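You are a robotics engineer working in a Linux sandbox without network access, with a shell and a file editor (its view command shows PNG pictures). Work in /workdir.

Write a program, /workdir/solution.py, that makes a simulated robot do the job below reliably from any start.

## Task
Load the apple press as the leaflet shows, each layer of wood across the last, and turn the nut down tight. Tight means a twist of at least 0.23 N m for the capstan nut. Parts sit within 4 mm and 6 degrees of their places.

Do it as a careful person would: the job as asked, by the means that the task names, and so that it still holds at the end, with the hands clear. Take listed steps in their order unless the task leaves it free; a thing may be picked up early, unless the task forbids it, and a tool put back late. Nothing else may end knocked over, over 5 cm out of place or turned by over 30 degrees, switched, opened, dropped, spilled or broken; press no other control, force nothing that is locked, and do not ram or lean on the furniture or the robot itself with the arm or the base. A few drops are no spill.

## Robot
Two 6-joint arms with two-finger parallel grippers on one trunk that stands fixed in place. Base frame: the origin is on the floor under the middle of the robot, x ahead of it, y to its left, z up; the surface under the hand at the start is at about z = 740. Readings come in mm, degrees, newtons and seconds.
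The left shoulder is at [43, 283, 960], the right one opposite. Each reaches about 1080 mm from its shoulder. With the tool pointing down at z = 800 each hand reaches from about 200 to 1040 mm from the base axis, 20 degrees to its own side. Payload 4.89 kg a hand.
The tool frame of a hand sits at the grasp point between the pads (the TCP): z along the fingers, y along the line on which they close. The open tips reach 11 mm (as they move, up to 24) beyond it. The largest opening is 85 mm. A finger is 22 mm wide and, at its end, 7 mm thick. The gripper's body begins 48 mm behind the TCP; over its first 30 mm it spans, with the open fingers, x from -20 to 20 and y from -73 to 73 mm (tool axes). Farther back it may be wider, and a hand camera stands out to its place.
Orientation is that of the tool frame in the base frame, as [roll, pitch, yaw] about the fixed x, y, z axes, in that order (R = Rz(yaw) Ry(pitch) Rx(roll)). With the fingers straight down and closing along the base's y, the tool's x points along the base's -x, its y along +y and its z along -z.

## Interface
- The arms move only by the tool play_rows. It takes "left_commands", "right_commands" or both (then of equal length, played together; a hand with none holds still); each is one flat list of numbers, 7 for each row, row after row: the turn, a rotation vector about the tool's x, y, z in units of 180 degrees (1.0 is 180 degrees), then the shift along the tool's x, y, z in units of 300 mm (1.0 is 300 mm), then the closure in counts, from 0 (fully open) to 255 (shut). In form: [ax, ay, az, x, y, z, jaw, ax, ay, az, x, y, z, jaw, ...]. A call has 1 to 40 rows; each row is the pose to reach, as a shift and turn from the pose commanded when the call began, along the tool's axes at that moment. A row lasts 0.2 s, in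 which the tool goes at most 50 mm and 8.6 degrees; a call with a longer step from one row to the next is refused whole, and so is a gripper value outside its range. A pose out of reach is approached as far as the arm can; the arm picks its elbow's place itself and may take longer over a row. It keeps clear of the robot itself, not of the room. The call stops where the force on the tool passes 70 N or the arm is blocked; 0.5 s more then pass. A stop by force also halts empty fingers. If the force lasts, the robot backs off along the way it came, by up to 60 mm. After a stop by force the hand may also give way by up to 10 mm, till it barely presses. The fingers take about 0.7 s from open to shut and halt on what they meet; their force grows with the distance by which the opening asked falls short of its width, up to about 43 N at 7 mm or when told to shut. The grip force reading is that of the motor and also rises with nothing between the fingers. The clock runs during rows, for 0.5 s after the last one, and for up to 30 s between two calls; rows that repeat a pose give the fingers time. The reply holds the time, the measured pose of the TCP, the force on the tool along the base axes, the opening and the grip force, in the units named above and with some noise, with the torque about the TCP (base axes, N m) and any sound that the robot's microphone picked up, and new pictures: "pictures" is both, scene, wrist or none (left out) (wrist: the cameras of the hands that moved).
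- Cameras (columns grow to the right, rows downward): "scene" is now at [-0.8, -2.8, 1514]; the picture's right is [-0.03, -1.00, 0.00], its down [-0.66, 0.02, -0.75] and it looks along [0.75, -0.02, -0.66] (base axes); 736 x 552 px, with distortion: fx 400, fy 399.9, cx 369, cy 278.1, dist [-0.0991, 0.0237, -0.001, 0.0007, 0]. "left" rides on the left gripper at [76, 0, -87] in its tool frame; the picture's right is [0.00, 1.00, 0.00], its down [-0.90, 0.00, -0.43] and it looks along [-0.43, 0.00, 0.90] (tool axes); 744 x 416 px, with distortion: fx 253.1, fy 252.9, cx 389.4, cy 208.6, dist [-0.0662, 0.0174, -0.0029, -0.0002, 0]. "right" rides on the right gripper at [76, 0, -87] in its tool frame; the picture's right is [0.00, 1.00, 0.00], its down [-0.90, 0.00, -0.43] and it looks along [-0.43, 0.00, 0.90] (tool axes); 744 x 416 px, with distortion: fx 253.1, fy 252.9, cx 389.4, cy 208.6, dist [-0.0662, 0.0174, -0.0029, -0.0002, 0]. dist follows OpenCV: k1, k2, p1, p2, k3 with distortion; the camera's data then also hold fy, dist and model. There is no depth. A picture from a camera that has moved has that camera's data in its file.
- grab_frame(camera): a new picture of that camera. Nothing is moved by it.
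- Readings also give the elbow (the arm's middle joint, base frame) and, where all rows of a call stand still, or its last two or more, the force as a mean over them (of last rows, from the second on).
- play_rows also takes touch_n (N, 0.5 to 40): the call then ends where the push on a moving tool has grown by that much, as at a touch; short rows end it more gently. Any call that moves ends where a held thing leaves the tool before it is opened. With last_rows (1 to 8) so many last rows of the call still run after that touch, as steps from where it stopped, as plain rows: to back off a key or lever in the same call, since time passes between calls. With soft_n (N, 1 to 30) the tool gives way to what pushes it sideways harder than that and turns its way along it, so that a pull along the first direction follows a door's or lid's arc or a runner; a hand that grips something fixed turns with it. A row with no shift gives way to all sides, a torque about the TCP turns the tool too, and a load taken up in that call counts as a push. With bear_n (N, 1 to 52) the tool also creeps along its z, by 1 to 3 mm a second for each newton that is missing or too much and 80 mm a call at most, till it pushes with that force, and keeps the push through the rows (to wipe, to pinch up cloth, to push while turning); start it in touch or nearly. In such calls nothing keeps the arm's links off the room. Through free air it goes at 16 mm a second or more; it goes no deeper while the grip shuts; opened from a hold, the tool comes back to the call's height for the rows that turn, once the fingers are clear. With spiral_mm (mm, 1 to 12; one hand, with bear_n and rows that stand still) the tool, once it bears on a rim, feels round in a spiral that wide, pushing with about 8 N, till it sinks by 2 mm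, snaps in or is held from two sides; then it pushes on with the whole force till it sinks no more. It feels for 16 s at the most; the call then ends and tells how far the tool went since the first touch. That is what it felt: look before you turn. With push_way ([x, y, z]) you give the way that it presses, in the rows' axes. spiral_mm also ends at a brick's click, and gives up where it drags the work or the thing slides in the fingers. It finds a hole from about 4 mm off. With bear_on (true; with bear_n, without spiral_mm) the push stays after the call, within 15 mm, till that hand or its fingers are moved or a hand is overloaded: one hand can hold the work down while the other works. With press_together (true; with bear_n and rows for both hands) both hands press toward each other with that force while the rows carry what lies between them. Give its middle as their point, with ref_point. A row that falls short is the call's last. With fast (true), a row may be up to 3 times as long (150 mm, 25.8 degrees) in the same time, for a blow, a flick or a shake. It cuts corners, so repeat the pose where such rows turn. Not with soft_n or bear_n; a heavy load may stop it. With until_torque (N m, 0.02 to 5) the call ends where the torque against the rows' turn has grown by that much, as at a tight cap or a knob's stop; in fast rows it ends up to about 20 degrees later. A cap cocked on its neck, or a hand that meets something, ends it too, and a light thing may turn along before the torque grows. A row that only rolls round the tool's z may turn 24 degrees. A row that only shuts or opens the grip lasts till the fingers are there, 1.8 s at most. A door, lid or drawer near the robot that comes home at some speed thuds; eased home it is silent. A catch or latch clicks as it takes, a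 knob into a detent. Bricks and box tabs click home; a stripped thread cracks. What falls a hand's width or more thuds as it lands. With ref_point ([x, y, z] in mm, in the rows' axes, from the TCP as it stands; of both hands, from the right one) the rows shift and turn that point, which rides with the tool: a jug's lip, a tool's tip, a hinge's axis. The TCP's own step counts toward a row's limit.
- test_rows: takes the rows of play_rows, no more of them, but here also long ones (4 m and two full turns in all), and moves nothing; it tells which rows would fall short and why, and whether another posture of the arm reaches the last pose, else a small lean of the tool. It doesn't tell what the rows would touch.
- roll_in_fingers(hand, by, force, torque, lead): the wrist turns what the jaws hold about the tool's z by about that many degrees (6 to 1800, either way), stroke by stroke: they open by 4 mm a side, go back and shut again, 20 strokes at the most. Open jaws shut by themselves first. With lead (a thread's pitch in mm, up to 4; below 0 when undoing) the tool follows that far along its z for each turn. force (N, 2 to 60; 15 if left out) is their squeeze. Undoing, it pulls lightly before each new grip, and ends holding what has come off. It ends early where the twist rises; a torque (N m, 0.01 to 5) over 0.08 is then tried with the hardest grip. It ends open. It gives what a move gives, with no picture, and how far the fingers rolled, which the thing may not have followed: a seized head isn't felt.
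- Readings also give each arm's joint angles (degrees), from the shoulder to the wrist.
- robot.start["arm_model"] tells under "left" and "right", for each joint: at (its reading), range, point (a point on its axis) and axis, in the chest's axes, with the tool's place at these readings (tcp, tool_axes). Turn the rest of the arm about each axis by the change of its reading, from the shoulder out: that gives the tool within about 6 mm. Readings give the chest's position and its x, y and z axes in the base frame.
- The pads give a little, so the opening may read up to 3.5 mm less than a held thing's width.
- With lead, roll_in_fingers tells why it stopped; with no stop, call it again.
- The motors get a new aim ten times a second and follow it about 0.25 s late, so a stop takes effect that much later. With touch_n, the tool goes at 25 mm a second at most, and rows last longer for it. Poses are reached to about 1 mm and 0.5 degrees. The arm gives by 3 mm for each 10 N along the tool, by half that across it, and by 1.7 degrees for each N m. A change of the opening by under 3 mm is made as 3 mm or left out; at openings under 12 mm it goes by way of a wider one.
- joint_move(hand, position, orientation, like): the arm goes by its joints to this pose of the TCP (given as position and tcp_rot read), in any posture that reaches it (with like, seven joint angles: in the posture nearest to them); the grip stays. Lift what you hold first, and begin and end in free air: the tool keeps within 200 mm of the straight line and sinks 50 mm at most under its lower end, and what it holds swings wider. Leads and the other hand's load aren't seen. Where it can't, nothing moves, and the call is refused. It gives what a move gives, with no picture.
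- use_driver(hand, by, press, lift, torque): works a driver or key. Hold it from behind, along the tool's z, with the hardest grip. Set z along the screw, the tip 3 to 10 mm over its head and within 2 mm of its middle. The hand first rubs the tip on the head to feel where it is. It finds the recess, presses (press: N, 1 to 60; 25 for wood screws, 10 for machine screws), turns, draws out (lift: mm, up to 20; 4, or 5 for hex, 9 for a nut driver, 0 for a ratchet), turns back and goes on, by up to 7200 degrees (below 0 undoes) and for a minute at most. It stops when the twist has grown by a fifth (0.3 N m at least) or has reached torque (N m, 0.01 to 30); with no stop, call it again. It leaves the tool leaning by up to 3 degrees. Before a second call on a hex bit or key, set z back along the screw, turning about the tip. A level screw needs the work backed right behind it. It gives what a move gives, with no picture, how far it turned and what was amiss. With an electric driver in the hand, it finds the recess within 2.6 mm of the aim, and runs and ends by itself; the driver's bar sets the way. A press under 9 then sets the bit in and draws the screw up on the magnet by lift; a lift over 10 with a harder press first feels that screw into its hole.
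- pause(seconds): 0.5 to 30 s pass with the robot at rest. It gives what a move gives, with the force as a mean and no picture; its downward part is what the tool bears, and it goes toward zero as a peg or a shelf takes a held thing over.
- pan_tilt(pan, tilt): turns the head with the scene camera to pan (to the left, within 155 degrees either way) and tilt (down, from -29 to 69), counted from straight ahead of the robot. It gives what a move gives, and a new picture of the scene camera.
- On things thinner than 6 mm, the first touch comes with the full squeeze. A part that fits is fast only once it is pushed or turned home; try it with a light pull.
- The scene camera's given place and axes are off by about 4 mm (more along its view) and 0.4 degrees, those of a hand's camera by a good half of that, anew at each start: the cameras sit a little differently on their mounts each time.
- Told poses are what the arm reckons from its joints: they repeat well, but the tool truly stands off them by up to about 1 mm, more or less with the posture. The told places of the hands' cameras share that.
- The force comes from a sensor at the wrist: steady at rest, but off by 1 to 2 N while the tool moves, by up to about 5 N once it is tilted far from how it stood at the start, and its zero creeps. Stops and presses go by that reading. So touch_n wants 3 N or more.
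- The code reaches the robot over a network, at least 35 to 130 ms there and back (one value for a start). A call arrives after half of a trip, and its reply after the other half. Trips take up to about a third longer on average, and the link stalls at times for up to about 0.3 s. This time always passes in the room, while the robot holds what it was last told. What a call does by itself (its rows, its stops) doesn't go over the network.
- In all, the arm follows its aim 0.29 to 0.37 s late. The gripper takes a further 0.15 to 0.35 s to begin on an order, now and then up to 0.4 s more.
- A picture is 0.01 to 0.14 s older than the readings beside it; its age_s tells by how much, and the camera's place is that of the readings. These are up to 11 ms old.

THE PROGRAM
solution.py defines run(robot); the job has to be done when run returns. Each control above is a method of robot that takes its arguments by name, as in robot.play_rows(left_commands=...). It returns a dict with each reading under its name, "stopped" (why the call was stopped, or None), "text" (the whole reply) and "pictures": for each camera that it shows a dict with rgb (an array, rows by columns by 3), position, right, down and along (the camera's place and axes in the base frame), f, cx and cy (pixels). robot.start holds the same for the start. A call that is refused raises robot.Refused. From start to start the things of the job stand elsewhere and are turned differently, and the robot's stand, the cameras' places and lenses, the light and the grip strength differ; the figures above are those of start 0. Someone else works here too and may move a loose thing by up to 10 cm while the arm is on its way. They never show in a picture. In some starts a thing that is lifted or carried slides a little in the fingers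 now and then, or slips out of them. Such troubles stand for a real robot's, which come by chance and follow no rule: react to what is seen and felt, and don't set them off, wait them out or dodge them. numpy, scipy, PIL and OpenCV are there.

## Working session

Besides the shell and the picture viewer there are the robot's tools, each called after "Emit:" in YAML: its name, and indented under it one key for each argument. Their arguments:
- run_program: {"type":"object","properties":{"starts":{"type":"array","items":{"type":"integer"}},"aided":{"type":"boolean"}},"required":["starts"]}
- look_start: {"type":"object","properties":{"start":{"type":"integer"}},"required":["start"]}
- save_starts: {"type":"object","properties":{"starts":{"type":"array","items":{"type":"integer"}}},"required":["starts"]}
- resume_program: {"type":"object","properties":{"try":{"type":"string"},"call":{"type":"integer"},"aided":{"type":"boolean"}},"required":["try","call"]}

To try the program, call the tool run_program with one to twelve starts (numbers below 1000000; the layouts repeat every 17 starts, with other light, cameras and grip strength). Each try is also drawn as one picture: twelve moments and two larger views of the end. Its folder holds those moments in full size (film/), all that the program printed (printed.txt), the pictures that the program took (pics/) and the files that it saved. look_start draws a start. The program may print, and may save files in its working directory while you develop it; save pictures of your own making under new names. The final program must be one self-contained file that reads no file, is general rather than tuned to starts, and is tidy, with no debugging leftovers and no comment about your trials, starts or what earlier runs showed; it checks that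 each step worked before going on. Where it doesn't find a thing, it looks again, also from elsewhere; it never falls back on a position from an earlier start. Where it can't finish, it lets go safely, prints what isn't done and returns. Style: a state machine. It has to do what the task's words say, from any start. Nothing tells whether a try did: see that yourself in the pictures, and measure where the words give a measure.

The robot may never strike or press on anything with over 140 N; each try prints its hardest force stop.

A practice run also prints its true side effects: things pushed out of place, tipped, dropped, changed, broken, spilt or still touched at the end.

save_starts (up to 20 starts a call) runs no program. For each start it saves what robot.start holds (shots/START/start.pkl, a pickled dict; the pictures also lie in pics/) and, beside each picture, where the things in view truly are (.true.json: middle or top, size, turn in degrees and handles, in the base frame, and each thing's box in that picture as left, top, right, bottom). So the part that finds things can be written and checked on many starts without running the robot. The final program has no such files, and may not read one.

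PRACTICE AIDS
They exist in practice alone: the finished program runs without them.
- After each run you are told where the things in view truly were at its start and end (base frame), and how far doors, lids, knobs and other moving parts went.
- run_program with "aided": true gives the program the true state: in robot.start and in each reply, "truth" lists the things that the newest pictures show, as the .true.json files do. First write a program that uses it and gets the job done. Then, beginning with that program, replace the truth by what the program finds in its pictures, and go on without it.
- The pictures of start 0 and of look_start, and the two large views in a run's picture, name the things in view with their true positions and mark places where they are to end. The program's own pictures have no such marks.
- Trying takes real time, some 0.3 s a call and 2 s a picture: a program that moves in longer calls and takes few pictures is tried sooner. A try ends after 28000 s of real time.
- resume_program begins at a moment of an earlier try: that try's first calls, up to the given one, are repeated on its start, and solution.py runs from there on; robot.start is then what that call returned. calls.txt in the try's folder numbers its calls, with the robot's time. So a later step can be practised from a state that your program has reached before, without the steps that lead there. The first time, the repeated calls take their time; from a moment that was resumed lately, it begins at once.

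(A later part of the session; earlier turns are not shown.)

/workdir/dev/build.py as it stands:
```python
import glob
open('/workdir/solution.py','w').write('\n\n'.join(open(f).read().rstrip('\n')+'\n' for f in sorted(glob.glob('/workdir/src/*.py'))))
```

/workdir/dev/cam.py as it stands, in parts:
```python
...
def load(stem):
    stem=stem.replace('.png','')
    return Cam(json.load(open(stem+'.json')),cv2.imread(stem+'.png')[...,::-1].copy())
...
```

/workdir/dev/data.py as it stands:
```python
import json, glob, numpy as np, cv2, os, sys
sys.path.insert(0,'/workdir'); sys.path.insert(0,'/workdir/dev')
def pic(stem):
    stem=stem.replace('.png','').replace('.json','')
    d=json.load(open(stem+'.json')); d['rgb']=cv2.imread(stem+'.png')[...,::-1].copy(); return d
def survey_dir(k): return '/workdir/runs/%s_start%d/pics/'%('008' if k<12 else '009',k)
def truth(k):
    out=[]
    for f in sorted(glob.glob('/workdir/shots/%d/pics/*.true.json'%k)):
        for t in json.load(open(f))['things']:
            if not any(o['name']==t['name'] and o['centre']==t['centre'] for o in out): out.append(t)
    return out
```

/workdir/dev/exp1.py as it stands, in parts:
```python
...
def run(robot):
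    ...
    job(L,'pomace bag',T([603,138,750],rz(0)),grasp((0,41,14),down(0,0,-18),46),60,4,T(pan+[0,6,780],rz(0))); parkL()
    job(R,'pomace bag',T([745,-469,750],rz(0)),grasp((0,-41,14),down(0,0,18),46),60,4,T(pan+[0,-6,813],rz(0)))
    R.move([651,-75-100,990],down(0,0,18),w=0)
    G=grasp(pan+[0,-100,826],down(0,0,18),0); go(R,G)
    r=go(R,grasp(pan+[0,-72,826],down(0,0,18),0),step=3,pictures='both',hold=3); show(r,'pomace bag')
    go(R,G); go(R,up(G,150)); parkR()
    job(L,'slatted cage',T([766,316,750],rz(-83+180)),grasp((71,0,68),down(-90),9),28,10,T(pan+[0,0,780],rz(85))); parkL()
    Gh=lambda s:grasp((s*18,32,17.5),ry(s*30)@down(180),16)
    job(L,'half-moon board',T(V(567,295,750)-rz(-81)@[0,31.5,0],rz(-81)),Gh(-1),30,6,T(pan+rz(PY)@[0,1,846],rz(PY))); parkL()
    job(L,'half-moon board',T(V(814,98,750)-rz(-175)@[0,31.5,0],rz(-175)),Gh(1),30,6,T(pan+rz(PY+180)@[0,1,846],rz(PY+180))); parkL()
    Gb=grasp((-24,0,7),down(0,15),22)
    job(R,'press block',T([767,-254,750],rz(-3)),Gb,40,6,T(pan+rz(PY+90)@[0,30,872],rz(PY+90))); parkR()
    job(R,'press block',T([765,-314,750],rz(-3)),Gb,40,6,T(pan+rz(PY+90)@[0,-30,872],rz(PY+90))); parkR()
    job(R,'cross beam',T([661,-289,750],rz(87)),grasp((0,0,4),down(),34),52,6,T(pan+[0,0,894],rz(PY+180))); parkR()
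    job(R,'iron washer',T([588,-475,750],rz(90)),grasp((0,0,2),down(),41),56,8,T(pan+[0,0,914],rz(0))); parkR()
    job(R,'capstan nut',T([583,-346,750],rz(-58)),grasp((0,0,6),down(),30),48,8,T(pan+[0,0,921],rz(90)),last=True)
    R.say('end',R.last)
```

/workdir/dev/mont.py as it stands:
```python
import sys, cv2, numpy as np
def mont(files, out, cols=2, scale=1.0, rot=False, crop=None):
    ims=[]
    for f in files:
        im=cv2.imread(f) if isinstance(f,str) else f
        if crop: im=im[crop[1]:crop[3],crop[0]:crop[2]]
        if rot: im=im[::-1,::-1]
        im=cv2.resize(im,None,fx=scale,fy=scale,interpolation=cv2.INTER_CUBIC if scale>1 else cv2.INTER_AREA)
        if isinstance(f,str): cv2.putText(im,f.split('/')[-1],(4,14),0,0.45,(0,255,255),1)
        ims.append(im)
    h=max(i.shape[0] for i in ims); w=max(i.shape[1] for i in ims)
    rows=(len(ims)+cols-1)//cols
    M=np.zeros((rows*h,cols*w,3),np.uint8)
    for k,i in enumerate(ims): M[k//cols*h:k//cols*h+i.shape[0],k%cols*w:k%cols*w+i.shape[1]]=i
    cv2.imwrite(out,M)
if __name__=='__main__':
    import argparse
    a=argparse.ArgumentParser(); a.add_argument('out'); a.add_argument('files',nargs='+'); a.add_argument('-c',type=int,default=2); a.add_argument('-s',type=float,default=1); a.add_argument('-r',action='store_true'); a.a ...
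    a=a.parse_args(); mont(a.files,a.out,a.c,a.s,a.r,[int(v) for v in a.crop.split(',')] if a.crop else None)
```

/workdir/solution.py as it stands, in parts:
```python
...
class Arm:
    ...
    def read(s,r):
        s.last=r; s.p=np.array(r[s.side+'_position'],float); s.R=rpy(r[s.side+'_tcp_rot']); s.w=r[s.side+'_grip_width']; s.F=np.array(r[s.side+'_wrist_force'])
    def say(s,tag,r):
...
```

View /workdir/w/a.png

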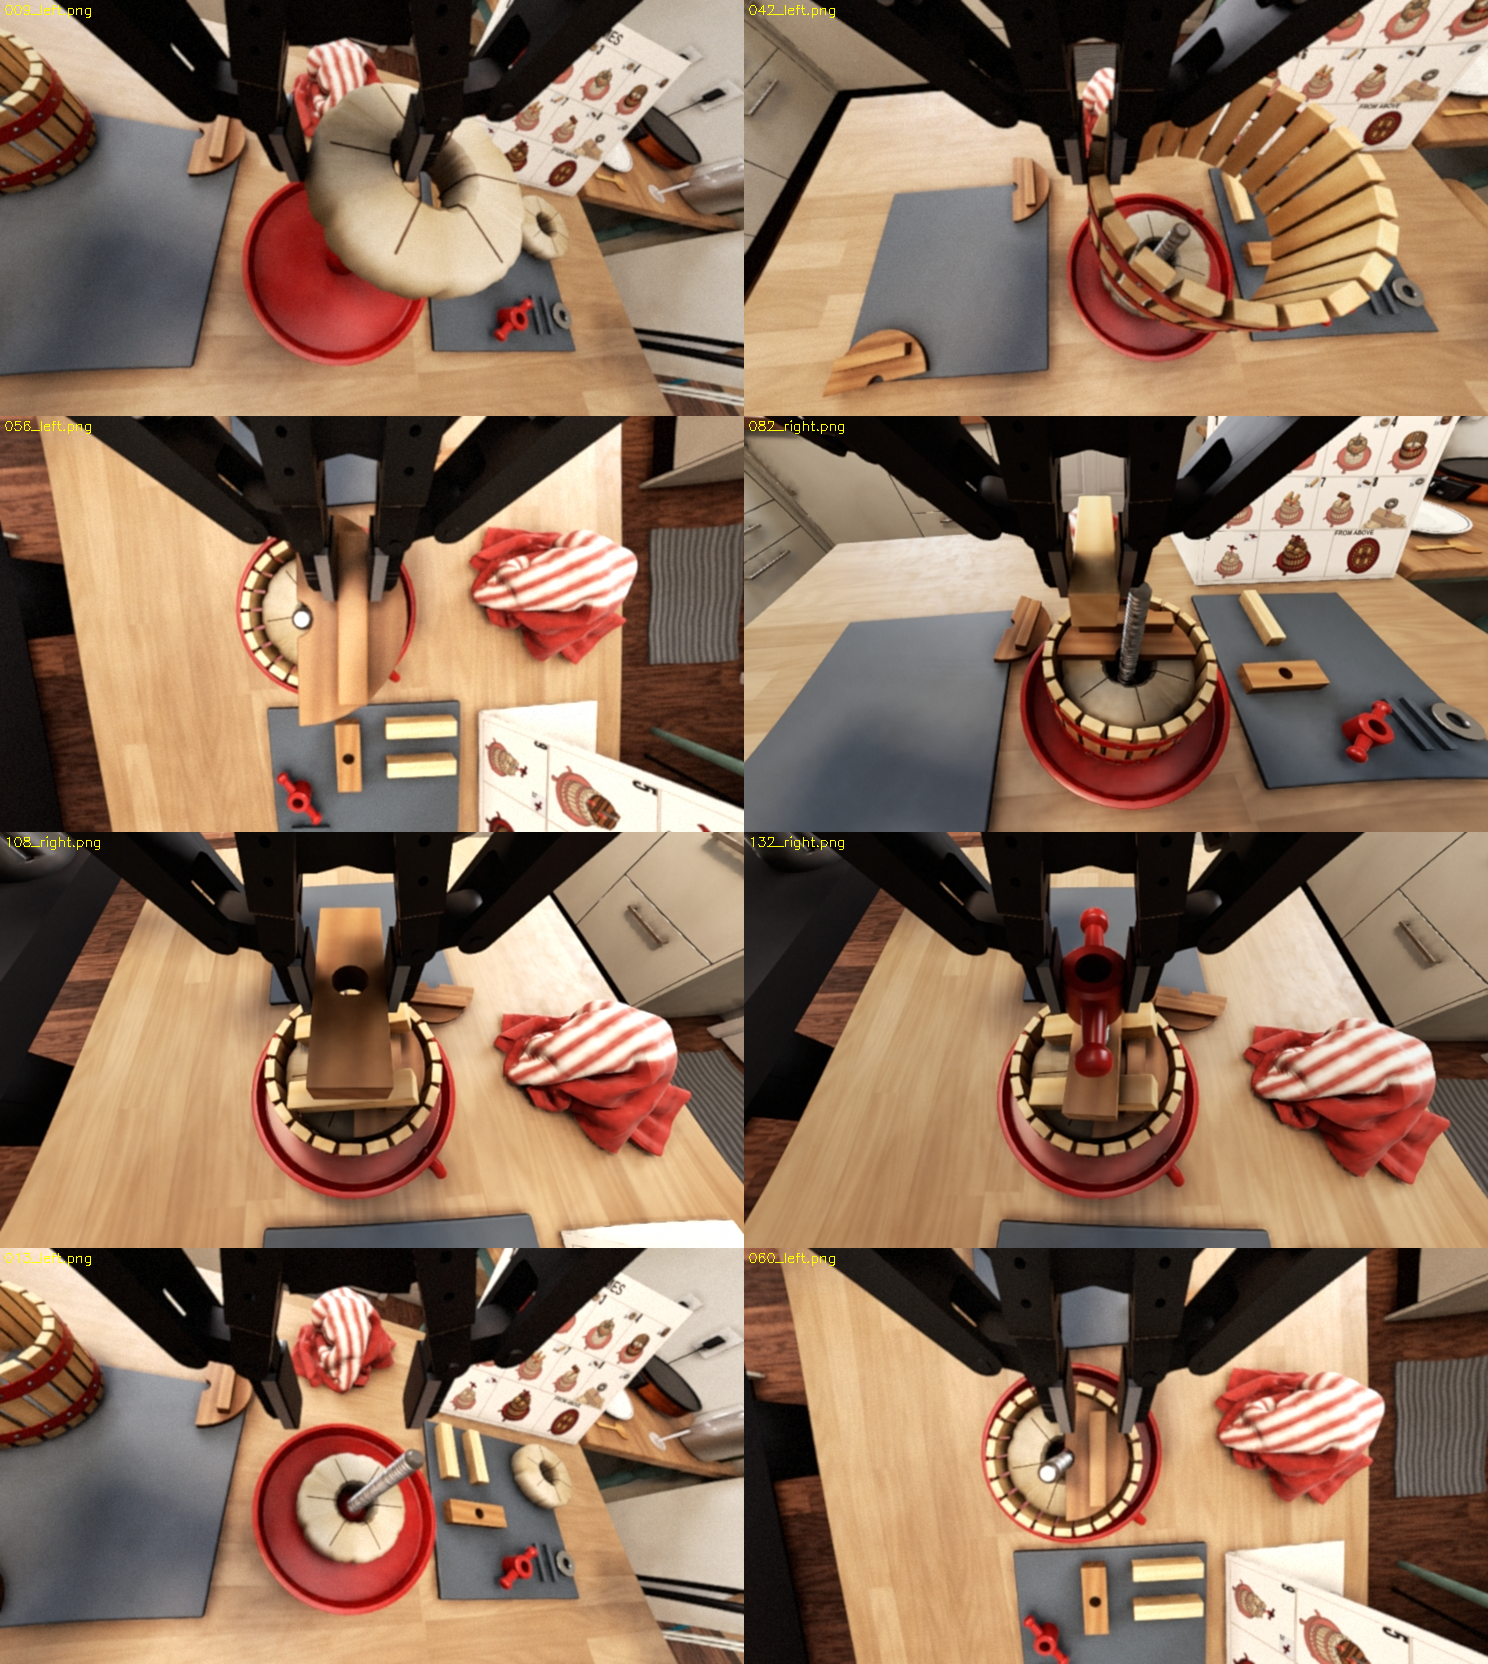

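```bash
cd /workdir; cat > src/10_head.py <<'E'
"""Load the apple press as its leaflet shows and turn the capstan nut down tight.

The parts are found by matching their outlines in the cameras' pictures, grasps are chosen with a
model of the arms and the table, and a state machine carries out and checks one step at a time.
Units are mm, degrees and newtons; poses are 4 x 4 matrices in the base frame.
"""
import itertools
import math
from dataclasses import dataclass, field
from enum import Enum, auto
from functools import lru_cache, reduce

import cv2
import numpy as np
from scipy import fft, ndimage
from scipy.spatial.transform import Rotation


# ---------------------------------------------------------------------------------------------
# Poses
# ---------------------------------------------------------------------------------------------

X, Y, Z = np.eye(3)
TABLE = 740.0


def shift(x=0.0, y=0.0, z=0.0):
    pose = np.eye(4)
    pose[:3, 3] = x, y, z
    return pose


def turn(axis, degrees=1.0):
    pose = np.eye(4)
    pose[:3, :3] = cv2.Rodrigues(np.radians(degrees) * np.asarray(axis, float))[0]
    return pose


def inverse(pose):
    return np.linalg.inv(pose)


def carry(pose, points):
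    """The points of a frame, seen from outside; pose may be a stack of poses."""
    return points @ np.swapaxes(pose[..., :3, :3], -1, -2) + pose[..., None, :3, 3]


def unit(vectors):
    return vectors / np.maximum(np.linalg.norm(vectors, axis=-1, keepdims=True), 1e-9)


def nudged(pose, step, pivot):
    """The pose shifted by step[:3] and turned by step[3:] about the pivot."""
    return shift(*(pivot + step[:3])) @ turn(step[3:]) @ shift(*-pivot) @ pose


def turn_vector(pose):
    return Rotation.from_matrix(pose[:3, :3]).as_rotvec(degrees=True)


def yaw_of(pose):
    return math.degrees(math.atan2(pose[1, 0], pose[0, 0]))


def tilt_of(pose):
    return math.degrees(math.acos(np.clip(pose[2, 2], -1, 1)))


def wrapped(degrees, period=360.0):
    return (degrees + period / 2) % period - period / 2


def apart(a, b):
    return float(np.linalg.norm(a[:3, 3] - b[:3, 3]))


DOWN = turn(Y, 180)
E
cat > src/20_shapes.py <<'E'
# ---------------------------------------------------------------------------------------------
# Shapes: a signed distance and a list of edge samples (point, tangent, rounding), about the
# middle of the underside
# ---------------------------------------------------------------------------------------------

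def span(value, low, high):
    return np.maximum(low - value, value - high)


def within(*gaps):
    """Signed distance to the solid in which all the gaps are negative."""
    outside = np.sqrt(sum(np.maximum(gap, 0) ** 2 for gap in gaps))
    return outside + np.minimum(reduce(np.maximum, gaps), 0)


def union(*distances):
    return reduce(np.minimum, distances)


def samples(points, tangents, rounding):
    """Edge samples. A rounded edge shows as an outline on either side of its middle line."""
    rows = np.hstack([points, np.broadcast_to(tangents, points.shape)])
    sides = (rounding, -rounding) if rounding else (0,)
    return np.vstack([np.c_[rows, np.full(len(rows), side)] for side in sides])


def line(start, end, rounding=0.0, gap=4.0):
    start, way = np.array(start, float), np.subtract(end, start)
    count = max(1, round(np.linalg.norm(way) / gap))
    return samples(start + np.outer((np.arange(count) + 0.5) / count, way), unit(way), rounding)


def arc(radius, z, rounding=0.0, gap=4.0, sweep=360.0):
    count = round(math.radians(sweep) * (radius + rounding) / gap)
    angle = np.radians(sweep) * (np.arange(count) + 0.5) / count
    cos, sin = np.cos(angle), np.sin(angle)
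    points = np.c_[radius * cos, radius * sin, np.full(count, z)]
    return samples(points, np.c_[-sin, cos, 0 * cos], rounding)


def ball(centre, radius):
    return np.vstack([samples(np.array([centre], float), turn(Z, angle)[:3, 0], radius)
                      for angle in range(0, 180, 36)])


def box(xs, ys, zs, gap=4.0):
    corners = list(itertools.product(xs, ys, zs))
    return np.vstack([line(a, b, gap=gap) for a, b in itertools.combinations(corners, 2)
                      if np.count_nonzero(np.subtract(a, b)) == 1])


def around(edges, count, start=0.0):
    """Copies of the edges, spread evenly round the z axis."""
    turns = [turn(Z, start + 360 * k / count)[:3, :3].T for k in range(count)]
    return np.vstack([np.c_[edges[:, :3] @ t, edges[:, 3:6] @ t, edges[:, 6]] for t in turns])


@dataclass(eq=False)
class Shape:
    name: str
    solid: object
    edges: np.ndarray
    period: float
    height: float

    def __post_init__(self):
        self.middle = np.array([0, self.edges[:, 1].mean(), self.height / 2])
        reach = np.linalg.norm(self.edges[:, :3] - self.middle, axis=1) + abs(self.edges[:, 6])
        self.radius = reach.max()

    def distance(self, points):
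        x, y, z = np.moveaxis(points, -1, 0)
        return self.solid(x, y, z, np.sqrt(x * x + y * y))


PAN = Shape(
    'pan',
    lambda x, y, z, r: union(within(r - 108, span(z, 32, 40)),
                             within(span(r, 106, 112), span(z, 34, 51)),
                             within(r - 14, span(z, 40, 54)),
                             within(r - 7.5, span(z, 40, 200)),
                             within(span(x, 108, 135), abs(y) - 6, span(z, 28, 44))),
    np.vstack([arc(110, 49, 2, gap=7), arc(106, 40, gap=7), arc(110, 34, gap=7), arc(19.5, 40),
               line((0, 0, 58), (0, 0, 196), 7.5), ball((0, 0, 194), 6.5),
               line((114, 0, 38), (134, 0, 36), 6, gap=2)]),
    period=360, height=200)

BAG = Shape(
    'bag',
    lambda x, y, z, r: within(span(r, 33, 51), span(z, 12, 21)) - 12,
    np.vstack([arc(51, 21, 12), arc(51, 12, 12), arc(33, 21, 12, gap=5), arc(33, 12, 12, gap=5),
               around(line((28, 0, 33), (54, 0, 33)), 6)]),
    period=60, height=33)

CAGE = Shape(
    'cage',
    lambda x, y, z, r: within(span(r, 66.5, 75), span(z, 0, 85)),
    np.vstack([around(box((66.5, 75), (-8.3, 8.3), (0, 85), gap=16), 22)]
              + [arc(77, z, gap=12) for z in (10, 24, 54, 68)]),
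    period=360 / 22, height=85)

BOARD = Shape(
    'half-moon board',
    lambda x, y, z, r: union(within(span(r, 10, 63), -y, span(z, 0, 10)),
                             within(abs(x) - 43, span(y, 24, 40), span(z, 0, 26))),
    np.vstack([box((-43, 43), (24, 40), (10, 26))]
              + [arc(r, z, sweep=180) for r in (10, 63) for z in (0, 10)]
              + [around(line((10, 0, z), (63, 0, z)), 2) for z in (0, 10)]),
    period=360, height=26)

BLOCK = Shape(
    'block',
    lambda x, y, z, r: within(abs(x) - 50, abs(y) - 11, span(z, 0, 22)),
    box((-50, 50), (-11, 11), (0, 22)),
    period=180, height=22)

BEAM = Shape(
    'beam',
    lambda x, y, z, r: within(abs(x) - 52, abs(y) - 17, span(z, 0, 20), 9 - r),
    np.vstack([box((-52, 52), (-17, 17), (0, 20)), arc(9, 0, gap=2), arc(9, 20, gap=2)]),
    period=180, height=20)

WASHER = Shape(
    'washer',
    lambda x, y, z, r: within(span(r, 9, 21), span(z, 0, 7)),
    np.vstack([arc(r, z, gap=2.5) for r in (9, 21) for z in (0, 7)]),
    period=0, height=7)

NUT = Shape(
    'nut',
    lambda x, y, z, r: union(within(span(r, 8.25, 15), span(z, 0, 30)),
                             within(span(abs(x), 12, 40), np.hypot(y, z - 15) - 4.5),
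                             np.hypot(abs(x) - 39.5, np.hypot(y, z - 15)) - 6.5),
    np.vstack([arc(r, z, gap=3) for r in (8.25, 15) for z in (0, 30)]
              + [line((0, 0, 0), (0, 0, 30), 15, gap=3),
                 around(line((15, 0, 15), (35, 0, 15), 4.5, gap=3), 2),
                 around(ball((39.5, 0, 15), 6.5), 2)]),
    period=180, height=30)

SLATE = Shape(
    'slate',
    lambda x, y, z, r: within(abs(x) - 140, abs(y) - 145, span(z, 0, 10)),
    box((-140, 140), (-145, 145), (0, 10), gap=10),
    period=180, height=10)

RAILS = Shape(
    'rails',
    lambda x, y, z, r: within(abs(x) - 25, abs(abs(y) - 12) - 2.5, span(z, 0, 8)),
    around(box((-25, 25), (9.5, 14.5), (0, 8)), 2),
    period=180, height=8)

LEAFLET = Shape(
    'leaflet',
    lambda x, y, z, r: within(abs(y) - 210, -z, (x - 94) * 0.876 + z * 0.483,
                              (-x - 97) * 0.986 + z * 0.167),
    np.vstack([line((x, -210, z), (x, 210, z), gap=10) for x, z in ((94, 0), (-52, 265), (-97, 0))]
              + [line((x, y, 0), (-52, y, 265), gap=10) for x in (94, -97) for y in (-210, 210)]),
    period=360, height=265)


@dataclass(eq=False)
class Thing:
    """A shape at a pose. match is the share of its outline that the pictures bore out."""
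    shape: Shape
    pose: np.ndarray
    match: float = 0.0

    @property
    def middle(self):
        return carry(self.pose, self.shape.middle[None])[0]

    def distance(self, points):
        return self.shape.distance((points - self.pose[:3, 3]) @ self.pose[:3, :3])


def clearance(points, things, limit):
    """Each point's distance from the nearest of the things, counted up to the limit."""
    gaps = np.full(points.shape[:-1], float(limit))
    for thing in things:
        near = ((points - thing.middle) ** 2).sum(-1) < (thing.shape.radius + limit) ** 2
        if near.any():
            gaps[near] = np.minimum(gaps[near], thing.distance(points[near]))
    return gaps


def fingertip(width):
    """How far the fingertips reach beyond the TCP at this opening."""
    return math.sqrt(57.5 ** 2 - (width / 2 - 5.7) ** 2) - 33.0


def gripper_pieces(width):
    """The hand as convex pieces in the tool frame: (x range, outline in y and z), both sides."""
    pad, tip = width / 2, fingertip(width)
    finger = [
        ((-11, 11), [(pad, tip), (pad + 7, tip), (pad + 12.5, tip - 6), (pad + 12.5, tip - 38),
                     (pad, tip - 38)]),
        ((-13.5, 13.5), [(pad + 8, tip - 30), (pad + 28, tip - 42), (pad + 30, tip - 52),
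                         (pad, tip - 52), (pad, tip - 38)]),
        ((-19.5, 19.5), [(pad + 2, tip - 46), (pad + 13, tip - 46), (19, -88), (7, -84)]),
        ((-11, 11), [(pad + 18, tip - 46), (pad + 30, tip - 48), (63 + pad / 4, -73), (38, -100),
                     (25, -95)])]
    mirrored = [(xs, [(-y, z) for y, z in outline]) for xs, outline in finger]
    body = [((-24, 24), [(-38, -72), (38, -72), (38, -100), (-38, -100)]),
            ((-38, 38), [(-38, -90), (38, -90), (38, -190), (-38, -190)]),
            ((-55, -30), [(-20, -80), (20, -80), (20, -116), (-20, -116)]),
            ((38, 98), [(-22, -74), (22, -74), (22, -112), (-22, -112)])]
    return finger + mirrored + body
E
cat > src/30_vision.py <<'E'
# ---------------------------------------------------------------------------------------------
# Pictures, and fitting a shape's outline to them
# ---------------------------------------------------------------------------------------------

RAY_STEPS = np.r_[2:20:2, 20:110:4, 110:260:7.0]
SAMPLES_PER_PIXEL = 2
EDGE_CONTRAST = 0.05
STRAY = 0.08


def sample(image, at, method=cv2.INTER_LINEAR):
    return cv2.remap(image, at.astype(np.float32), None, method, borderMode=cv2.BORDER_REPLICATE)


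class View:
    """One picture with its camera. mount is that camera's correction, shared by all its views."""

    def __init__(self, picture, mount, tool=None, width=0.0):
        self.rgb = np.ascontiguousarray(picture['rgb'][..., :3], np.uint8)
        self.mount = mount
        self.told = shift(*picture['position'])
        u, _, v = np.linalg.svd(np.array([picture['right'], picture['down'], picture['along']]).T)
        self.told[:3, :3] = u @ v
        self.focal = np.array([picture['f'], picture.get('fy', picture['f'])])
        self.centre = np.array([picture['cx'], picture['cy']])
        self.lens = picture.get('dist', [0] * 5)
        self.log = cv2.GaussianBlur(np.log(self.rgb + np.float32(25)), (0, 0), 0.6)
        self.free = np.zeros(self.rgb.shape[:2], np.uint8)
        self.free[3:-3, 3:-3] = 1
        if tool is not None:
            self.mask_fingers(tool, width)

    @property
    def pose(self):
        return self.told @ shift(*self.mount[:3]) @ turn(self.mount[3:])

    def project(self, points):
        pose = self.pose
        x, y, depth = np.moveaxis((points - pose[:3, 3]) @ pose[:3, :3], -1, 0)
        x, y = x / np.maximum(depth, 1e-3), y / np.maximum(depth, 1e-3)
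        k1, k2, p1, p2, k3 = self.lens
        r2 = np.minimum(x * x + y * y, 5)
        gain = 1 + r2 * (k1 + r2 * (k2 + r2 * k3))
        bent = np.stack([x * gain + 2 * p1 * x * y + p2 * (r2 + 2 * x * x),
                         y * gain + 2 * p2 * x * y + p1 * (r2 + 2 * y * y)], -1)
        return np.clip(bent * self.focal + self.centre, -5000, 5000)

    def mask_fingers(self, tool, width):
        hand = np.zeros_like(self.free)
        for xs, outline in gripper_pieces(width)[:-3]:
            corners = carry(tool, np.array([(x, y, z) for x in xs for y, z in outline], float))
            cv2.fillConvexPoly(hand, cv2.convexHull(self.project(corners).astype(np.int32)), 1)
        self.free[cv2.dilate(hand, np.ones((9, 9), np.uint8)) > 0] = 0

    def shows(self, pixels):
        height, width = self.free.shape
        return self.free[np.clip(pixels[..., 1], 0, height - 1).astype(int),
                         np.clip(pixels[..., 0], 0, width - 1).astype(int)] > 0

    def edges_across(self, pixels, normals, reach):
        """The strength (0 to 1) of the edges that cross each normal, up to reach pixels away."""
        count = reach * SAMPLES_PER_PIXEL + 2
        across = np.arange(-count, count + 1)[:, None] / SAMPLES_PER_PIXEL * normals[:, None]
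        along = 1.5 * normals[:, None, ::-1] * (1, -1)
        a, b, c = (sample(self.log, pixels[:, None] + across + k * along, cv2.INTER_CUBIC)
                   for k in (-1, 0, 1))
        mean = (a + b + c) / 3
        rise = ((mean[:, 2:] - mean[:, :-2]) ** 2).sum(-1)
        drift = (((c - a)[:, 1:-1] / 3) ** 2).sum(-1)
        peak = (rise[:, 1:-1] >= rise[:, :-2]) & (rise[:, 1:-1] > rise[:, 2:])
        slope = np.sqrt(np.maximum(rise - 2 * drift, 0))[:, 1:-1] * peak
        return slope ** 2 / (slope ** 2 + EDGE_CONTRAST * slope + EDGE_CONTRAST ** 2 / 4)


def outline(thing, eye, others=()):
    """The points and tangents of the thing's edges that nothing hides from the eye."""
    edges = thing.shape.edges
    points, tangents = carry(thing.pose, edges[:, :3]), edges[:, 3:6] @ thing.pose[:3, :3].T
    points = points + edges[:, 6:] * unit(np.cross(tangents, eye - points))
    rays = points[:, None] + unit(eye - points)[:, None] * RAY_STEPS[:, None]
    seen = thing.distance(rays[:, RAY_STEPS < 2 * thing.shape.radius]).min(1) > -0.4
    seen[seen] = clearance(rays[seen][:, 2:], others, 0).min(1, initial=0) > -1
    return points[seen], tangents[seen]


class Trace:
    """A thing's outline laid over one view, with the picture's edges on either side of it."""

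    def __init__(self, thing, view, others, reach):
        points, tangents = outline(thing, view.pose[:3, 3], others)
        pixels = view.project(points)
        along = view.project(points + tangents) - pixels
        scale = view.focal[0] / np.linalg.norm(points - view.pose[:3, 3], axis=1)
        keep = view.shows(pixels) & (np.linalg.norm(along, axis=1) > 0.3 * scale)
        self.points, self.pixels = points[keep], pixels[keep]
        self.normals = unit(along[keep])[:, ::-1] * (1, -1)
        self.view, self.reach = view, reach

    def slopes(self, pivot, axes=np.eye(3)):
        """How far each sample moves across its edge for each mm and degree of motion."""
        pull = np.stack([((self.view.project(self.points + axis) - self.pixels) * self.normals)
                         .sum(1) for axis in np.eye(3)], 1)
        return np.hstack([pull @ axes, np.radians(np.cross(self.points - pivot, pull)) @ axes])

    def edges(self):
        return self.view.edges_across(self.pixels, self.normals, self.reach)


def offsets_of(edges):
    return (np.arange(edges.shape[1]) - edges.shape[1] // 2) / SAMPLES_PER_PIXEL


def support(edges, moves, blur):
    """How well each sample lies on an edge after each of the moves (samples by moves)."""
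    size = math.ceil(2.5 * blur * SAMPLES_PER_PIXEL)
    padded = np.pad(edges, ((0, 0), (size + 1, size + 1)))
    bell = np.exp(-0.5 * (np.arange(-size, size + 1) / SAMPLES_PER_PIXEL / blur) ** 2)
    table = reduce(np.maximum, (gain * np.roll(padded, k - size, 1) for k, gain in enumerate(bell)))
    index = np.rint(moves * SAMPLES_PER_PIXEL).astype(int) + table.shape[1] // 2
    return np.take_along_axis(table, np.clip(index, 0, table.shape[1] - 1), 1)


def settle(edges, slopes, step, prior, spread, blurs):
    """Refine a step so that the samples fall on the nearest strong edges, near the prior."""
    offsets = offsets_of(edges)
    stiffness = np.diag(4 / np.asarray(spread, float) ** 2)
    for blur in blurs:
        pull = edges ** 2 * np.exp(-0.5 * ((offsets - (slopes @ step)[:, None]) / blur) ** 2)
        pull /= (pull.sum(1, keepdims=True) + STRAY) * blur ** 2
        normal = slopes.T @ (slopes * pull.sum(1, keepdims=True)) + stiffness
        step = np.linalg.solve(normal, slopes.T @ (pull @ offsets) + stiffness @ prior)
    return step


def fit(thing, views, others, spread, tries=600):
    """The pose near the thing's own that fits the views best.

    spread gives the likely error along and about the thing's own axes.
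    """
    shape, spread = thing.shape, np.asarray(spread, float)
    axes, total = thing.pose[:3, :3], np.zeros(6)
    others = [other for other in others if other is not thing]
    nearest = min(np.linalg.norm(view.pose[:3, 3] - thing.middle) / view.focal[0] for view in views)
    doubt = (spread[:2].max() + np.radians(spread[5]) * min(shape.radius, 60)) / nearest
    random = np.random.default_rng(0)
    for reach in (int(np.clip(2 * doubt, 5, 30)), 5, 4):
        traces = [trace for trace in (Trace(thing, view, others, reach) for view in views)
                  if len(trace.points) >= 8]
        if not traces:
            return Thing(shape, thing.pose)
        edges = np.vstack([trace.edges() for trace in traces])
        slopes = np.vstack([trace.slopes(thing.middle, axes) for trace in traces])
        starts = [np.zeros(6)]
        if reach > 5:
            some = slice(None, None, 1 + len(edges) // 400)
            guesses = random.normal(size=(tries, 6)) * spread * random.uniform(0.2, 1.2, (tries, 1))
            scores = support(edges[some], slopes[some] @ guesses.T, max(1.5, reach / 8)).mean(0)
            starts += list(guesses[np.argsort(-scores)[:6]])
        blurs = np.geomspace(max(1.5, reach / 6), 0.8, 8)
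        steps = np.array([settle(edges, slopes, start, -total, spread, blurs) for start in starts])
        scores = support(edges, slopes @ steps.T, 1.0).mean(0)
        best = np.argmax(scores - 0.004 * (((steps + total) / spread) ** 2).sum(1))
        total += steps[best]
        step = np.r_[axes @ steps[best, :3], axes @ steps[best, 3:]]
        thing = Thing(shape, nudged(thing.pose, step, thing.middle), float(scores[best]))
    return thing
E
cat >> dev/data.py <<'E'
import pickle
import solution as S
from solution import *
NAMES={'apple press pan':'PAN','slatted cage':'CAGE','pomace bag':'BAG','half-moon board':'BOARD','press block':'BLOCK','cross beam':'BEAM','iron washer':'WASHER','capstan nut':'NUT','block board':'SLATE','cage board':'SLATE','apple press leaflet':'LEAFLET'}
def true_thing(t):
    sh=getattr(S,NAMES[t['name']]); c=np.array(t['centre'],float); yaw=t['yaw']
    if sh is S.PAN: yaw-=135
    if sh is S.BLOCK: yaw+=90
    if sh is S.LEAFLET: yaw-=90
    P=shift(*c)@turn(Z,yaw)@shift(0,-31.5 if sh is S.BOARD else 0,-t['size'][2]/2)
    th=Thing(sh,P); th.tilt=t['tilt']; th.raw=t; return th
def true_things(k): return [true_thing(t) for t in truth(k) if t['name'] in NAMES]
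CAM=shift(75.6,0,-86.7); CAM[:3,:3]=np.array([[0,1,0],[-0.9028,0,-0.43],[-0.43,0,0.9028]]).T
def view(stem,mount=None,w=85):
    d=pic(stem); mount=np.zeros(6) if mount is None else mount
    if 'scene' in stem: v=View(d,mount)
    else:
        t=View(d,mount).told; v=View(d,mount,t@inverse(CAM),w)
    v.name=stem; return v
def survey(k,mounts=None):
    mounts=mounts or {h:np.zeros(6) for h in('left','right','scene')}
    V=[]
    for f in sorted(glob.glob(survey_dir(k)+'*.png')):
        b=os.path.basename(f)
        if b.startswith('000'): continue
        h=b[4:-4]; V.append(view(f,mounts[h],30 if b.startswith('012') else 85)); V[-1].hand=h
    return V,mounts
def overlay(v,things,others=(),scale=3,pad=25,crop=True,rot=True,mask=False,size=None):
    tr=[Trace(t,v,[o for o in others if o is not t],3) for t in things]
    px=np.vstack([t.pixels for t in tr])
    if len(px)==0: return np.zeros((10,10,3),np.uint8)
    lo=np.maximum(px.min(0)-pad,0).astype(int) if crop else np.zeros(2,int); hi=np.minimum(px.max(0)+pad,v.rgb.shape[1::-1]).astype(int) if crop else np.array(v.rgb.shape[1::-1])
    if size: scale=size/max(hi-lo)
    im=v.rgb[...,::-1].copy()
    if mask: im[v.free==0]=im[v.free==0]//2+np.array([90,40,0],np.uint8)
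    im=cv2.resize(im[lo[1]:hi[1],lo[0]:hi[0]],None,fx=scale,fy=scale,interpolation=cv2.INTER_CUBIC)
    for p in px: cv2.circle(im,tuple(np.round(((p-lo+0.5)*scale-0.5)*8).astype(int)),8,(0,255,0),-1,cv2.LINE_AA,3)
    return np.ascontiguousarray(im[::-1,::-1]) if rot and 'scene' not in getattr(v,'name','') else im
from mont import mont
E
python3 dev/build.py; cat > /tmp/t1.py <<'E'
import sys,time; sys.path.insert(0,'/workdir/dev')
from data import *
k=int(sys.argv[1]); V,M=survey(k); T=true_things(k); ims=[]
for t in T:
    if t.shape in (SLATE,LEAFLET): continue
    vs=sorted([v for v in V if v.hand!='scene' and v.shows(v.project(t.middle[None]))[0]],key=lambda v:np.linalg.norm(v.pose[:3,3]-t.middle))[:4]
    t0=time.time(); f=fit(t,vs,[o for o in T if o.shape is not SLATE],[4,4,4,6,6,5])
    print(t.shape.name,(f.middle-t.middle).round(1),round(wrapped(yaw_of(f.pose)-yaw_of(t.pose)),1),round(tilt_of(f.pose),1),t.tilt,round(f.match,2),round(time.time()-t0,2))
    ims.append(overlay(vs[0],[f],size=380,pad=8))
mont(ims,'/workdir/w/a.png',4)
E
python3 /tmp/t1.py 0
```

```text
pan [-3.7  1.6  1.7] -0.0 0.4 0 0.52 0.11
cage [ 2.  -2.6 -4.7] -0.1 5.6 6 0.62 0.12
bag [ 1.  -2.6 -2. ] -0.6 0.8 0 0.65 0.08
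bag [-4.7 -0.4  5.1] 0.0 1.0 0 0.66 0.08
half-moon board [ 1.5 -2.8 -5.4] 0.2 7.3 8 0.68 0.06
block [-4.3  0.1  2.4] 0.0 2.9 0 0.8 0.04
half-moon board [ 0.9 -3.3 -4.6] -0.4 1.3 0 0.7 0.06
block [-4.5 -0.4  2.3] -0.3 0.5 0 0.77 0.04
beam [-2.9  0.1  1. ] -0.1 2.4 0 0.73 0.05
washer [-3.8 -0.1  2.5] 0.0 0.5 0 0.8 0.03
nut [-4.1 -0.2  4.2] -0.1 0.3 0 0.64 0.04
```

View /workdir/w/a.png

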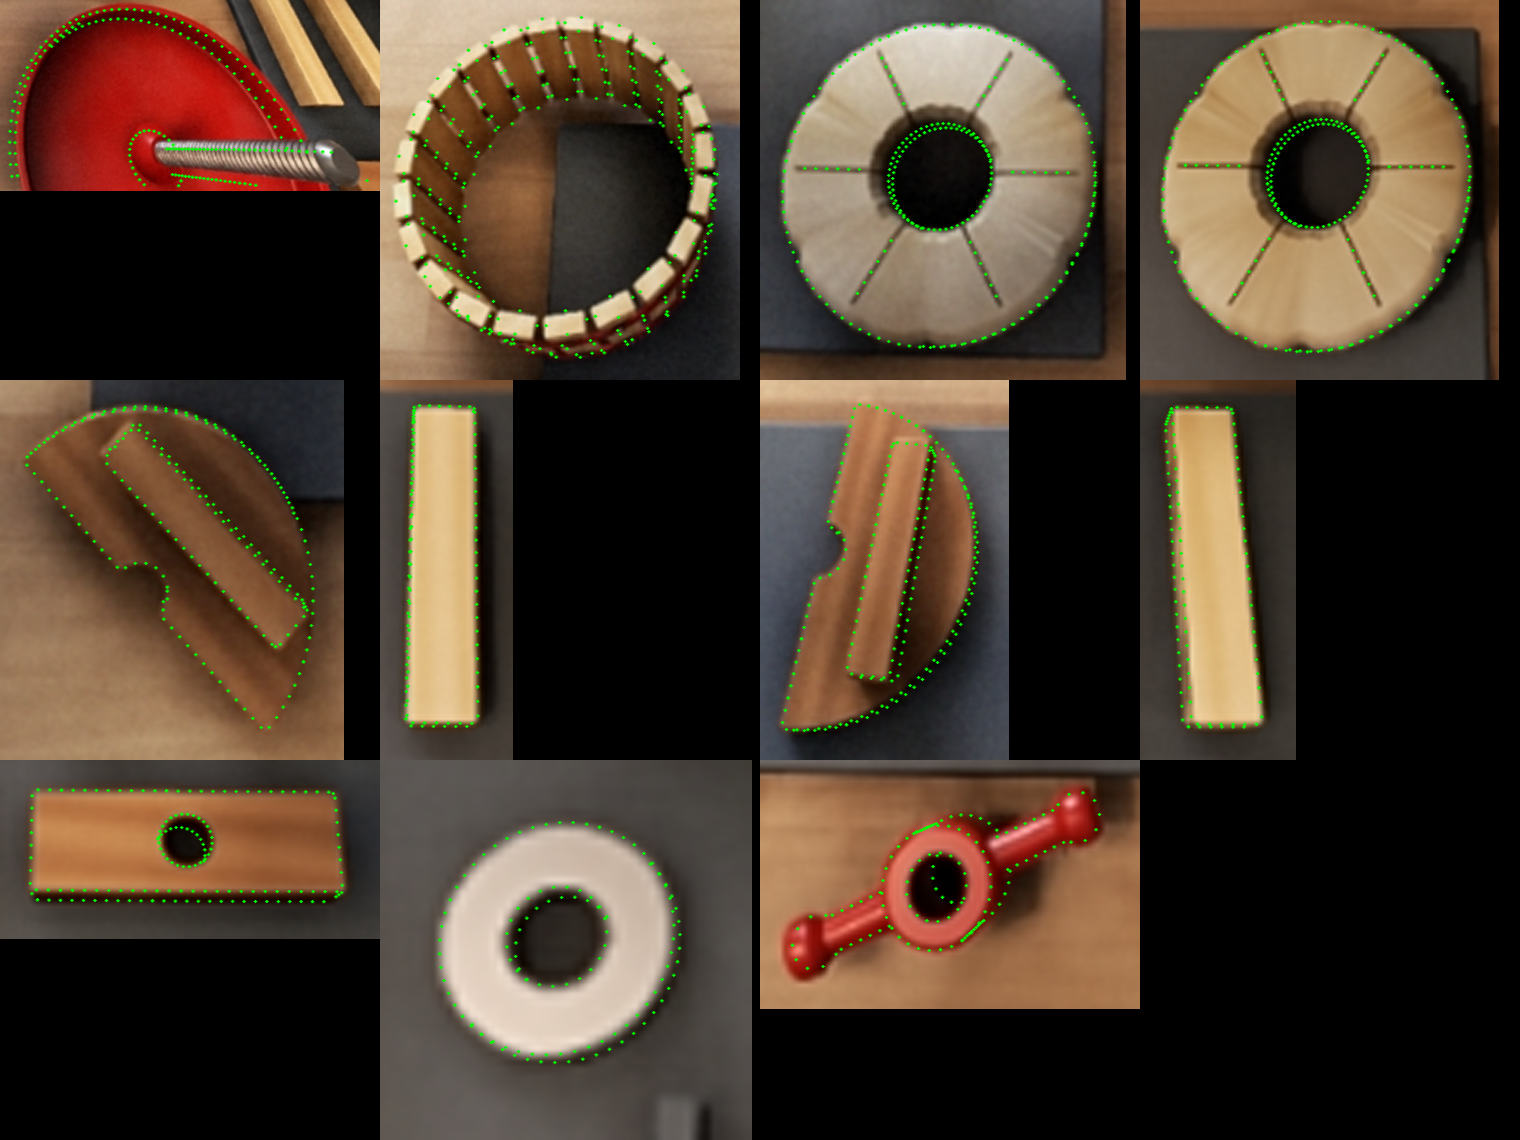

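```bash
cd /workdir; cat > /tmp/cal_truth.py <<'E'
import sys,time; sys.path.insert(0,'/workdir/dev')
from data import *
out={}
for k in range(17):
    V,M=survey(k); T=true_things(k); flat=[t for t in T if t.tilt==0 and t.shape in (BLOCK,BEAM,BAG,WASHER,BOARD,NUT,SLATE)]
    oth=[t for t in T if t.shape is not SLATE]
    for h in ('left','right'):
        vs=[v for v in V if v.hand==h]; m=M[h]; spread=np.array([3,3,3,.3,.3,.3])
        for reach,blurs in ((10,np.geomspace(4,1,10)),(5,np.geomspace(1.5,.7,6)),(4,[.7]*4)):
            tr=[Trace(t,v,[o for o in oth if o is not t],reach) for t in flat for v in vs]; tr=[t for t in tr if len(t.points)>8]
            E=np.vstack([t.edges() for t in tr]); J=np.vstack([-t.slopes(t.view.pose[:3,3],t.view.pose[:3,:3]) for t in tr])
            st=settle(E,J,np.zeros(6),-m,spread,blurs); m+=st
        print(k,h,m.round(2),support(E,(J@st)[:,None],1).mean().round(2)); out[k,h]=m.copy()
pickle.dump(out,open('/workdir/dev/mounts.pkl','wb'))
A=np.array(list(out.values())); print(A.mean(0).round(2),A.std(0).round(2))
E
python3 /tmp/cal_truth.py
```

```text
0 left [ 1.05  1.   -4.87 -0.02  0.35 -0.17] 0.65
0 right [ 0.85  1.69  4.74 -0.09 -0.06  0.04] 0.67
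1 left [-1.62  0.47 -3.05  0.12  0.17 -0.2 ] 0.61
1 right [ 3.7   0.01  2.72 -0.16 -0.04  0.09] 0.68
2 left [ 1.21  1.62 -4.96 -0.04 -0.24 -0.11] 0.7
2 right [ 0.35  1.08 -2.19  0.1   0.18  0.25] 0.63
3 left [ 2.53 -1.43  1.79  0.09  0.31  0.16] 0.62
3 right [ 2.79 -0.07 -1.49  0.24 -0.28 -0.07] 0.58
4 left [ 1.61  1.81 -5.47 -0.12 -0.08 -0.06] 0.6
4 right [-0.77  0.74 -1.79 -0.17 -0.26  0.14] 0.58
5 left [-0.18  0.07  0.59  0.09 -0.1   0.14] 0.67
5 right [ 0.52 -2.68  3.14 -0.14 -0.07 -0.3 ] 0.64
6 left [-0.78 -0.34  4.24 -0.16  0.2   0.07] 0.67
6 right [-1.09 -0.93  2.58 -0.07 -0.09 -0.03] 0.7
7 left [-0.51  3.57 -2.57  0.06  0.11 -0.06] 0.67
7 right [ 1.14  0.21  0.21 -0.19 -0.07  0.03] 0.63
8 left [-0.99 -0.8   0.84 -0.22 -0.11  0.09] 0.59
8 right [ 2.28 -2.68 -0.42 -0.29 -0.37  0.21] 0.61
9 left [ 0.49  2.1   0.63  0.12 -0.05 -0.01] 0.69
9 right [-1.52 -2.04  4.89 -0.22 -0.25 -0.12] 0.56
10 left [ 0.47  1.97  2.79  0.09 -0.17  0.03] 0.66
10 right [ 3.24 -0.04  3.51 -0.05  0.03 -0.26] 0.58
11 left [ 1.4   1.23 -1.42 -0.06 -0.2  -0.26] 0.57
11 right [-2.35 -0.37  0.35  0.01 -0.02  0.18] 0.63
12 left [ 3.49  1.83 -5.13 -0.08 -0.18 -0.07] 0.65
12 right [ 0.77 -0.25  4.44 -0.05 -0.13 -0.13] 0.6
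13 left [ 0.19  1.14  1.55  0.02 -0.07  0.07] 0.56
13 right [ 2.4  -0.69 -4.02 -0.24  0.08  0.04] 0.6
14 left [ 2.91  0.14 -4.84  0.15  0.05 -0.25] 0.69
14 right [ 3.37 -0.07 -3.14 -0.21  0.14 -0.19] 0.65
15 left [ 1.96  3.97 -3.37 -0.31  0.02 -0.25] 0.58
15 right [ 1.53 -1.91  2.   -0.08 -0.13  0.05] 0.54
16 left [-0.6   2.17 -0.96  0.05 -0.08 -0.17] 0.68
16 right [-0.68 -3.13 -1.92 -0.01 -0.08  0.11] 0.59
[ 0.86  0.28 -0.31 -0.05 -0.04 -0.03] [1.61 1.65 3.14 0.13 0.16 0.15]
```

```bash
cd /workdir; cat >> dev/data.py <<'E'
def true_mounts(k):
    M=pickle.load(open('/workdir/dev/mounts.pkl','rb')); return {'left':M[k,'left'].copy(),'right':M[k,'right'].copy(),'scene':np.zeros(6)}
def tensor(v):
    gx=cv2.Sobel(v.log,cv2.CV_32F,1,0,ksize=1)/2; gy=cv2.Sobel(v.log,cv2.CV_32F,0,1,ksize=1)/2
    return np.dstack([(gx*gx-gy*gy).sum(-1),2*(gx*gy).sum(-1)])
E
cat > /tmp/prof.py <<'E'
import sys,time; sys.path.insert(0,'/workdir/dev')
from data import *
spec={'pan':(PAN,(0,125),(20,65)),'bag':(BAG,(10,70),(-5,40)),'cage':(CAGE,(55,85),(-5,92)),'nut':(NUT,(0,25),(-5,38)),'wash':(WASHER,(0,28),(-8,15))}
acc={n:0 for n in spec}; cnt={n:0 for n in spec}
for k in range(17):
    V,M=survey(k,true_mounts(k)); T=true_things(k); V=[v for v in V if v.hand!='scene']
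    for v in V: v.T=tensor(v)
    for n,(sh,rr,zz) in spec.items():
        r,z=np.meshgrid(np.arange(rr[0],rr[1],.5),np.arange(zz[1],zz[0],-.5))
        for t in T:
            if t.shape is not sh or t.tilt: continue
            for v in V:
                if np.linalg.norm(v.pose[:2,3]-t.middle[:2])>330: continue
                for a in np.radians(np.arange(0,360,20)+k):
                    P=carry(t.pose,np.stack([r*np.cos(a),r*np.sin(a),z],-1)); px=v.project(P)
                    c=P[P.shape[0]//2,P.shape[1]//2]; tg=t.pose[:3,:3]@[-np.sin(a),np.cos(a),0]; d=unit(v.project(c+tg)-v.project(c))
                    J=sample(v.T,px); e=J[...,0]*(d[1]**2-d[0]**2)-J[...,1]*2*d[0]*d[1]
                    ok=v.shows(px); e=np.sqrt(np.maximum(e,0)); acc[n]=acc[n]+ok*e/(e+.25); cnt[n]=cnt[n]+ok
ims=[]
for n,(sh,rr,zz) in spec.items():
    A=acc[n]/np.maximum(cnt[n],1); A=(A-A.min())/(A.max()-A.min()); s=5
    im=cv2.applyColorMap(cv2.resize((A*255).astype(np.uint8),None,fx=s,fy=s,interpolation=cv2.INTER_CUBIC),cv2.COLORMAP_TURBO)
    for a in range(rr[0],rr[1]):
        if a%5==0: x=int((a-rr[0])*2*s+s/2); cv2.line(im,(x,0),(x,8),(255,255,255)); cv2.putText(im,str(a),(x-6,20),0,.35,(255,255,255))
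    for a in range(zz[0],zz[1]):
        if a%5==0: y=int((zz[1]-a)*2*s+s/2); cv2.line(im,(0,y),(8,y),(255,255,255)); cv2.putText(im,str(a),(10,y+4),0,.35,(255,255,255))
    ims.append(im)
    pk=(A==ndimage.maximum_filter(A,7))&(A>.35); print(n,[(rr[0]+j/2,zz[1]-i/2,round(A[i,j],2)) for i,j in zip(*np.nonzero(pk))])
M=np.zeros((980,1560,3),np.uint8)
for im,(x,y) in zip(ims,((0,0),(0,460),(1260,0),(610,460),(880,460))): M[y:y+im.shape[0],x:x+im.shape[1]]=im
cv2.imwrite('/workdir/w/a.png',M)
E
time python3 /tmp/prof.py
```

```text
pan [(np.float64(105.5), np.float64(57.0), np.float64(1.0)), (np.float64(111.5), np.float64(57.0), np.float64(0.92)), (np.float64(8.0), np.float64(55.0), np.float64(0.68)), (np.float64(110.0), np.float64(51.5), np.float64(0.9)), (np.float64(0.0), np.float64(42.5), np.float64(0.49)), (np.float64(20.0), np.float64(40.0), np.float64(0.77)), (np.float64(102.5), np.float64(39.5), np.float64(0.89))]
bag [(np.float64(21.5), np.float64(27.5), np.float64(1.0)), (np.float64(63.5), np.float64(26.0), np.float64(0.8))]
cage [(np.float64(67.0), np.float64(85.5), np.float64(1.0)), (np.float64(76.0), np.float64(84.5), np.float64(0.6)), (np.float64(76.5), np.float64(74.5), np.float64(0.68)), (np.float64(65.5), np.float64(72.0), np.float64(0.37)), (np.float64(67.0), np.float64(70.0), np.float64(0.37)), (np.float64(79.0), np.float64(69.5), np.float64(0.58)), (np.float64(65.0), np.float64(67.5), np.float64(0.38)), (np.float64(64.5), np.float64(63.5), np.float64(0.38)), (np.float64(76.5), np.float64(60.5), np.float64(0.51)), (np.float64(70.0), np.float64(60.0), np.float64(0.37)), (np.float64(63.5), np.float64(51.5), np.float64(0.42)), (np.float64(68.5), np.float64(44.0), np.float64(0.43)), (np.float64(60.5), np.float64(43.5), np.float64(0.41)), (np.float64(66.5), np.float64(37.5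), np.float64(0.47)), (np.float64(63.0), np.float64(33.5), np.float64(0.43)), (np.float64(63.5), np.float64(31.5), np.float64(0.44)), (np.float64(58.5), np.float64(30.0), np.float64(0.41)), (np.float64(56.5), np.float64(26.0), np.float64(0.41)), (np.float64(77.0), np.float64(25.0), np.float64(0.49)), (np.float64(62.0), np.float64(22.5), np.float64(0.39)), (np.float64(55.0), np.float64(20.0), np.float64(0.43)), (np.float64(79.0), np.float64(18.5), np.float64(0.46)), (np.float64(72.5), np.float64(15.5), np.float64(0.47)), (np.float64(71.5), np.float64(12.0), np.float64(0.46)), (np.float64(76.5), np.float64(10.0), np.float64(0.52)), (np.float64(75.0), np.float64(5.5), np.float64(0.5)), (np.float64(67.5), np.float64(1.0), np.float64(0.71)), (np.float64(70.0), np.float64(-4.5), np.float64(0.67))]
nut [(np.float64(7.5), np.float64(29.5), np.float64(1.0)), (np.float64(15.5), np.float64(27.0), np.float64(0.61)), (np.float64(16.5), np.float64(5.0), np.float64(0.43)), (np.float64(15.5), np.float64(1.5), np.float64(0.43))]
wash [(np.float64(8.5), np.float64(6.5), np.float64(1.0)), (np.float64(21.0), np.float64(5.5), np.float64(0.81))]
real	0m9.831s
user	0m9.855s
sys	0m0.144s
```

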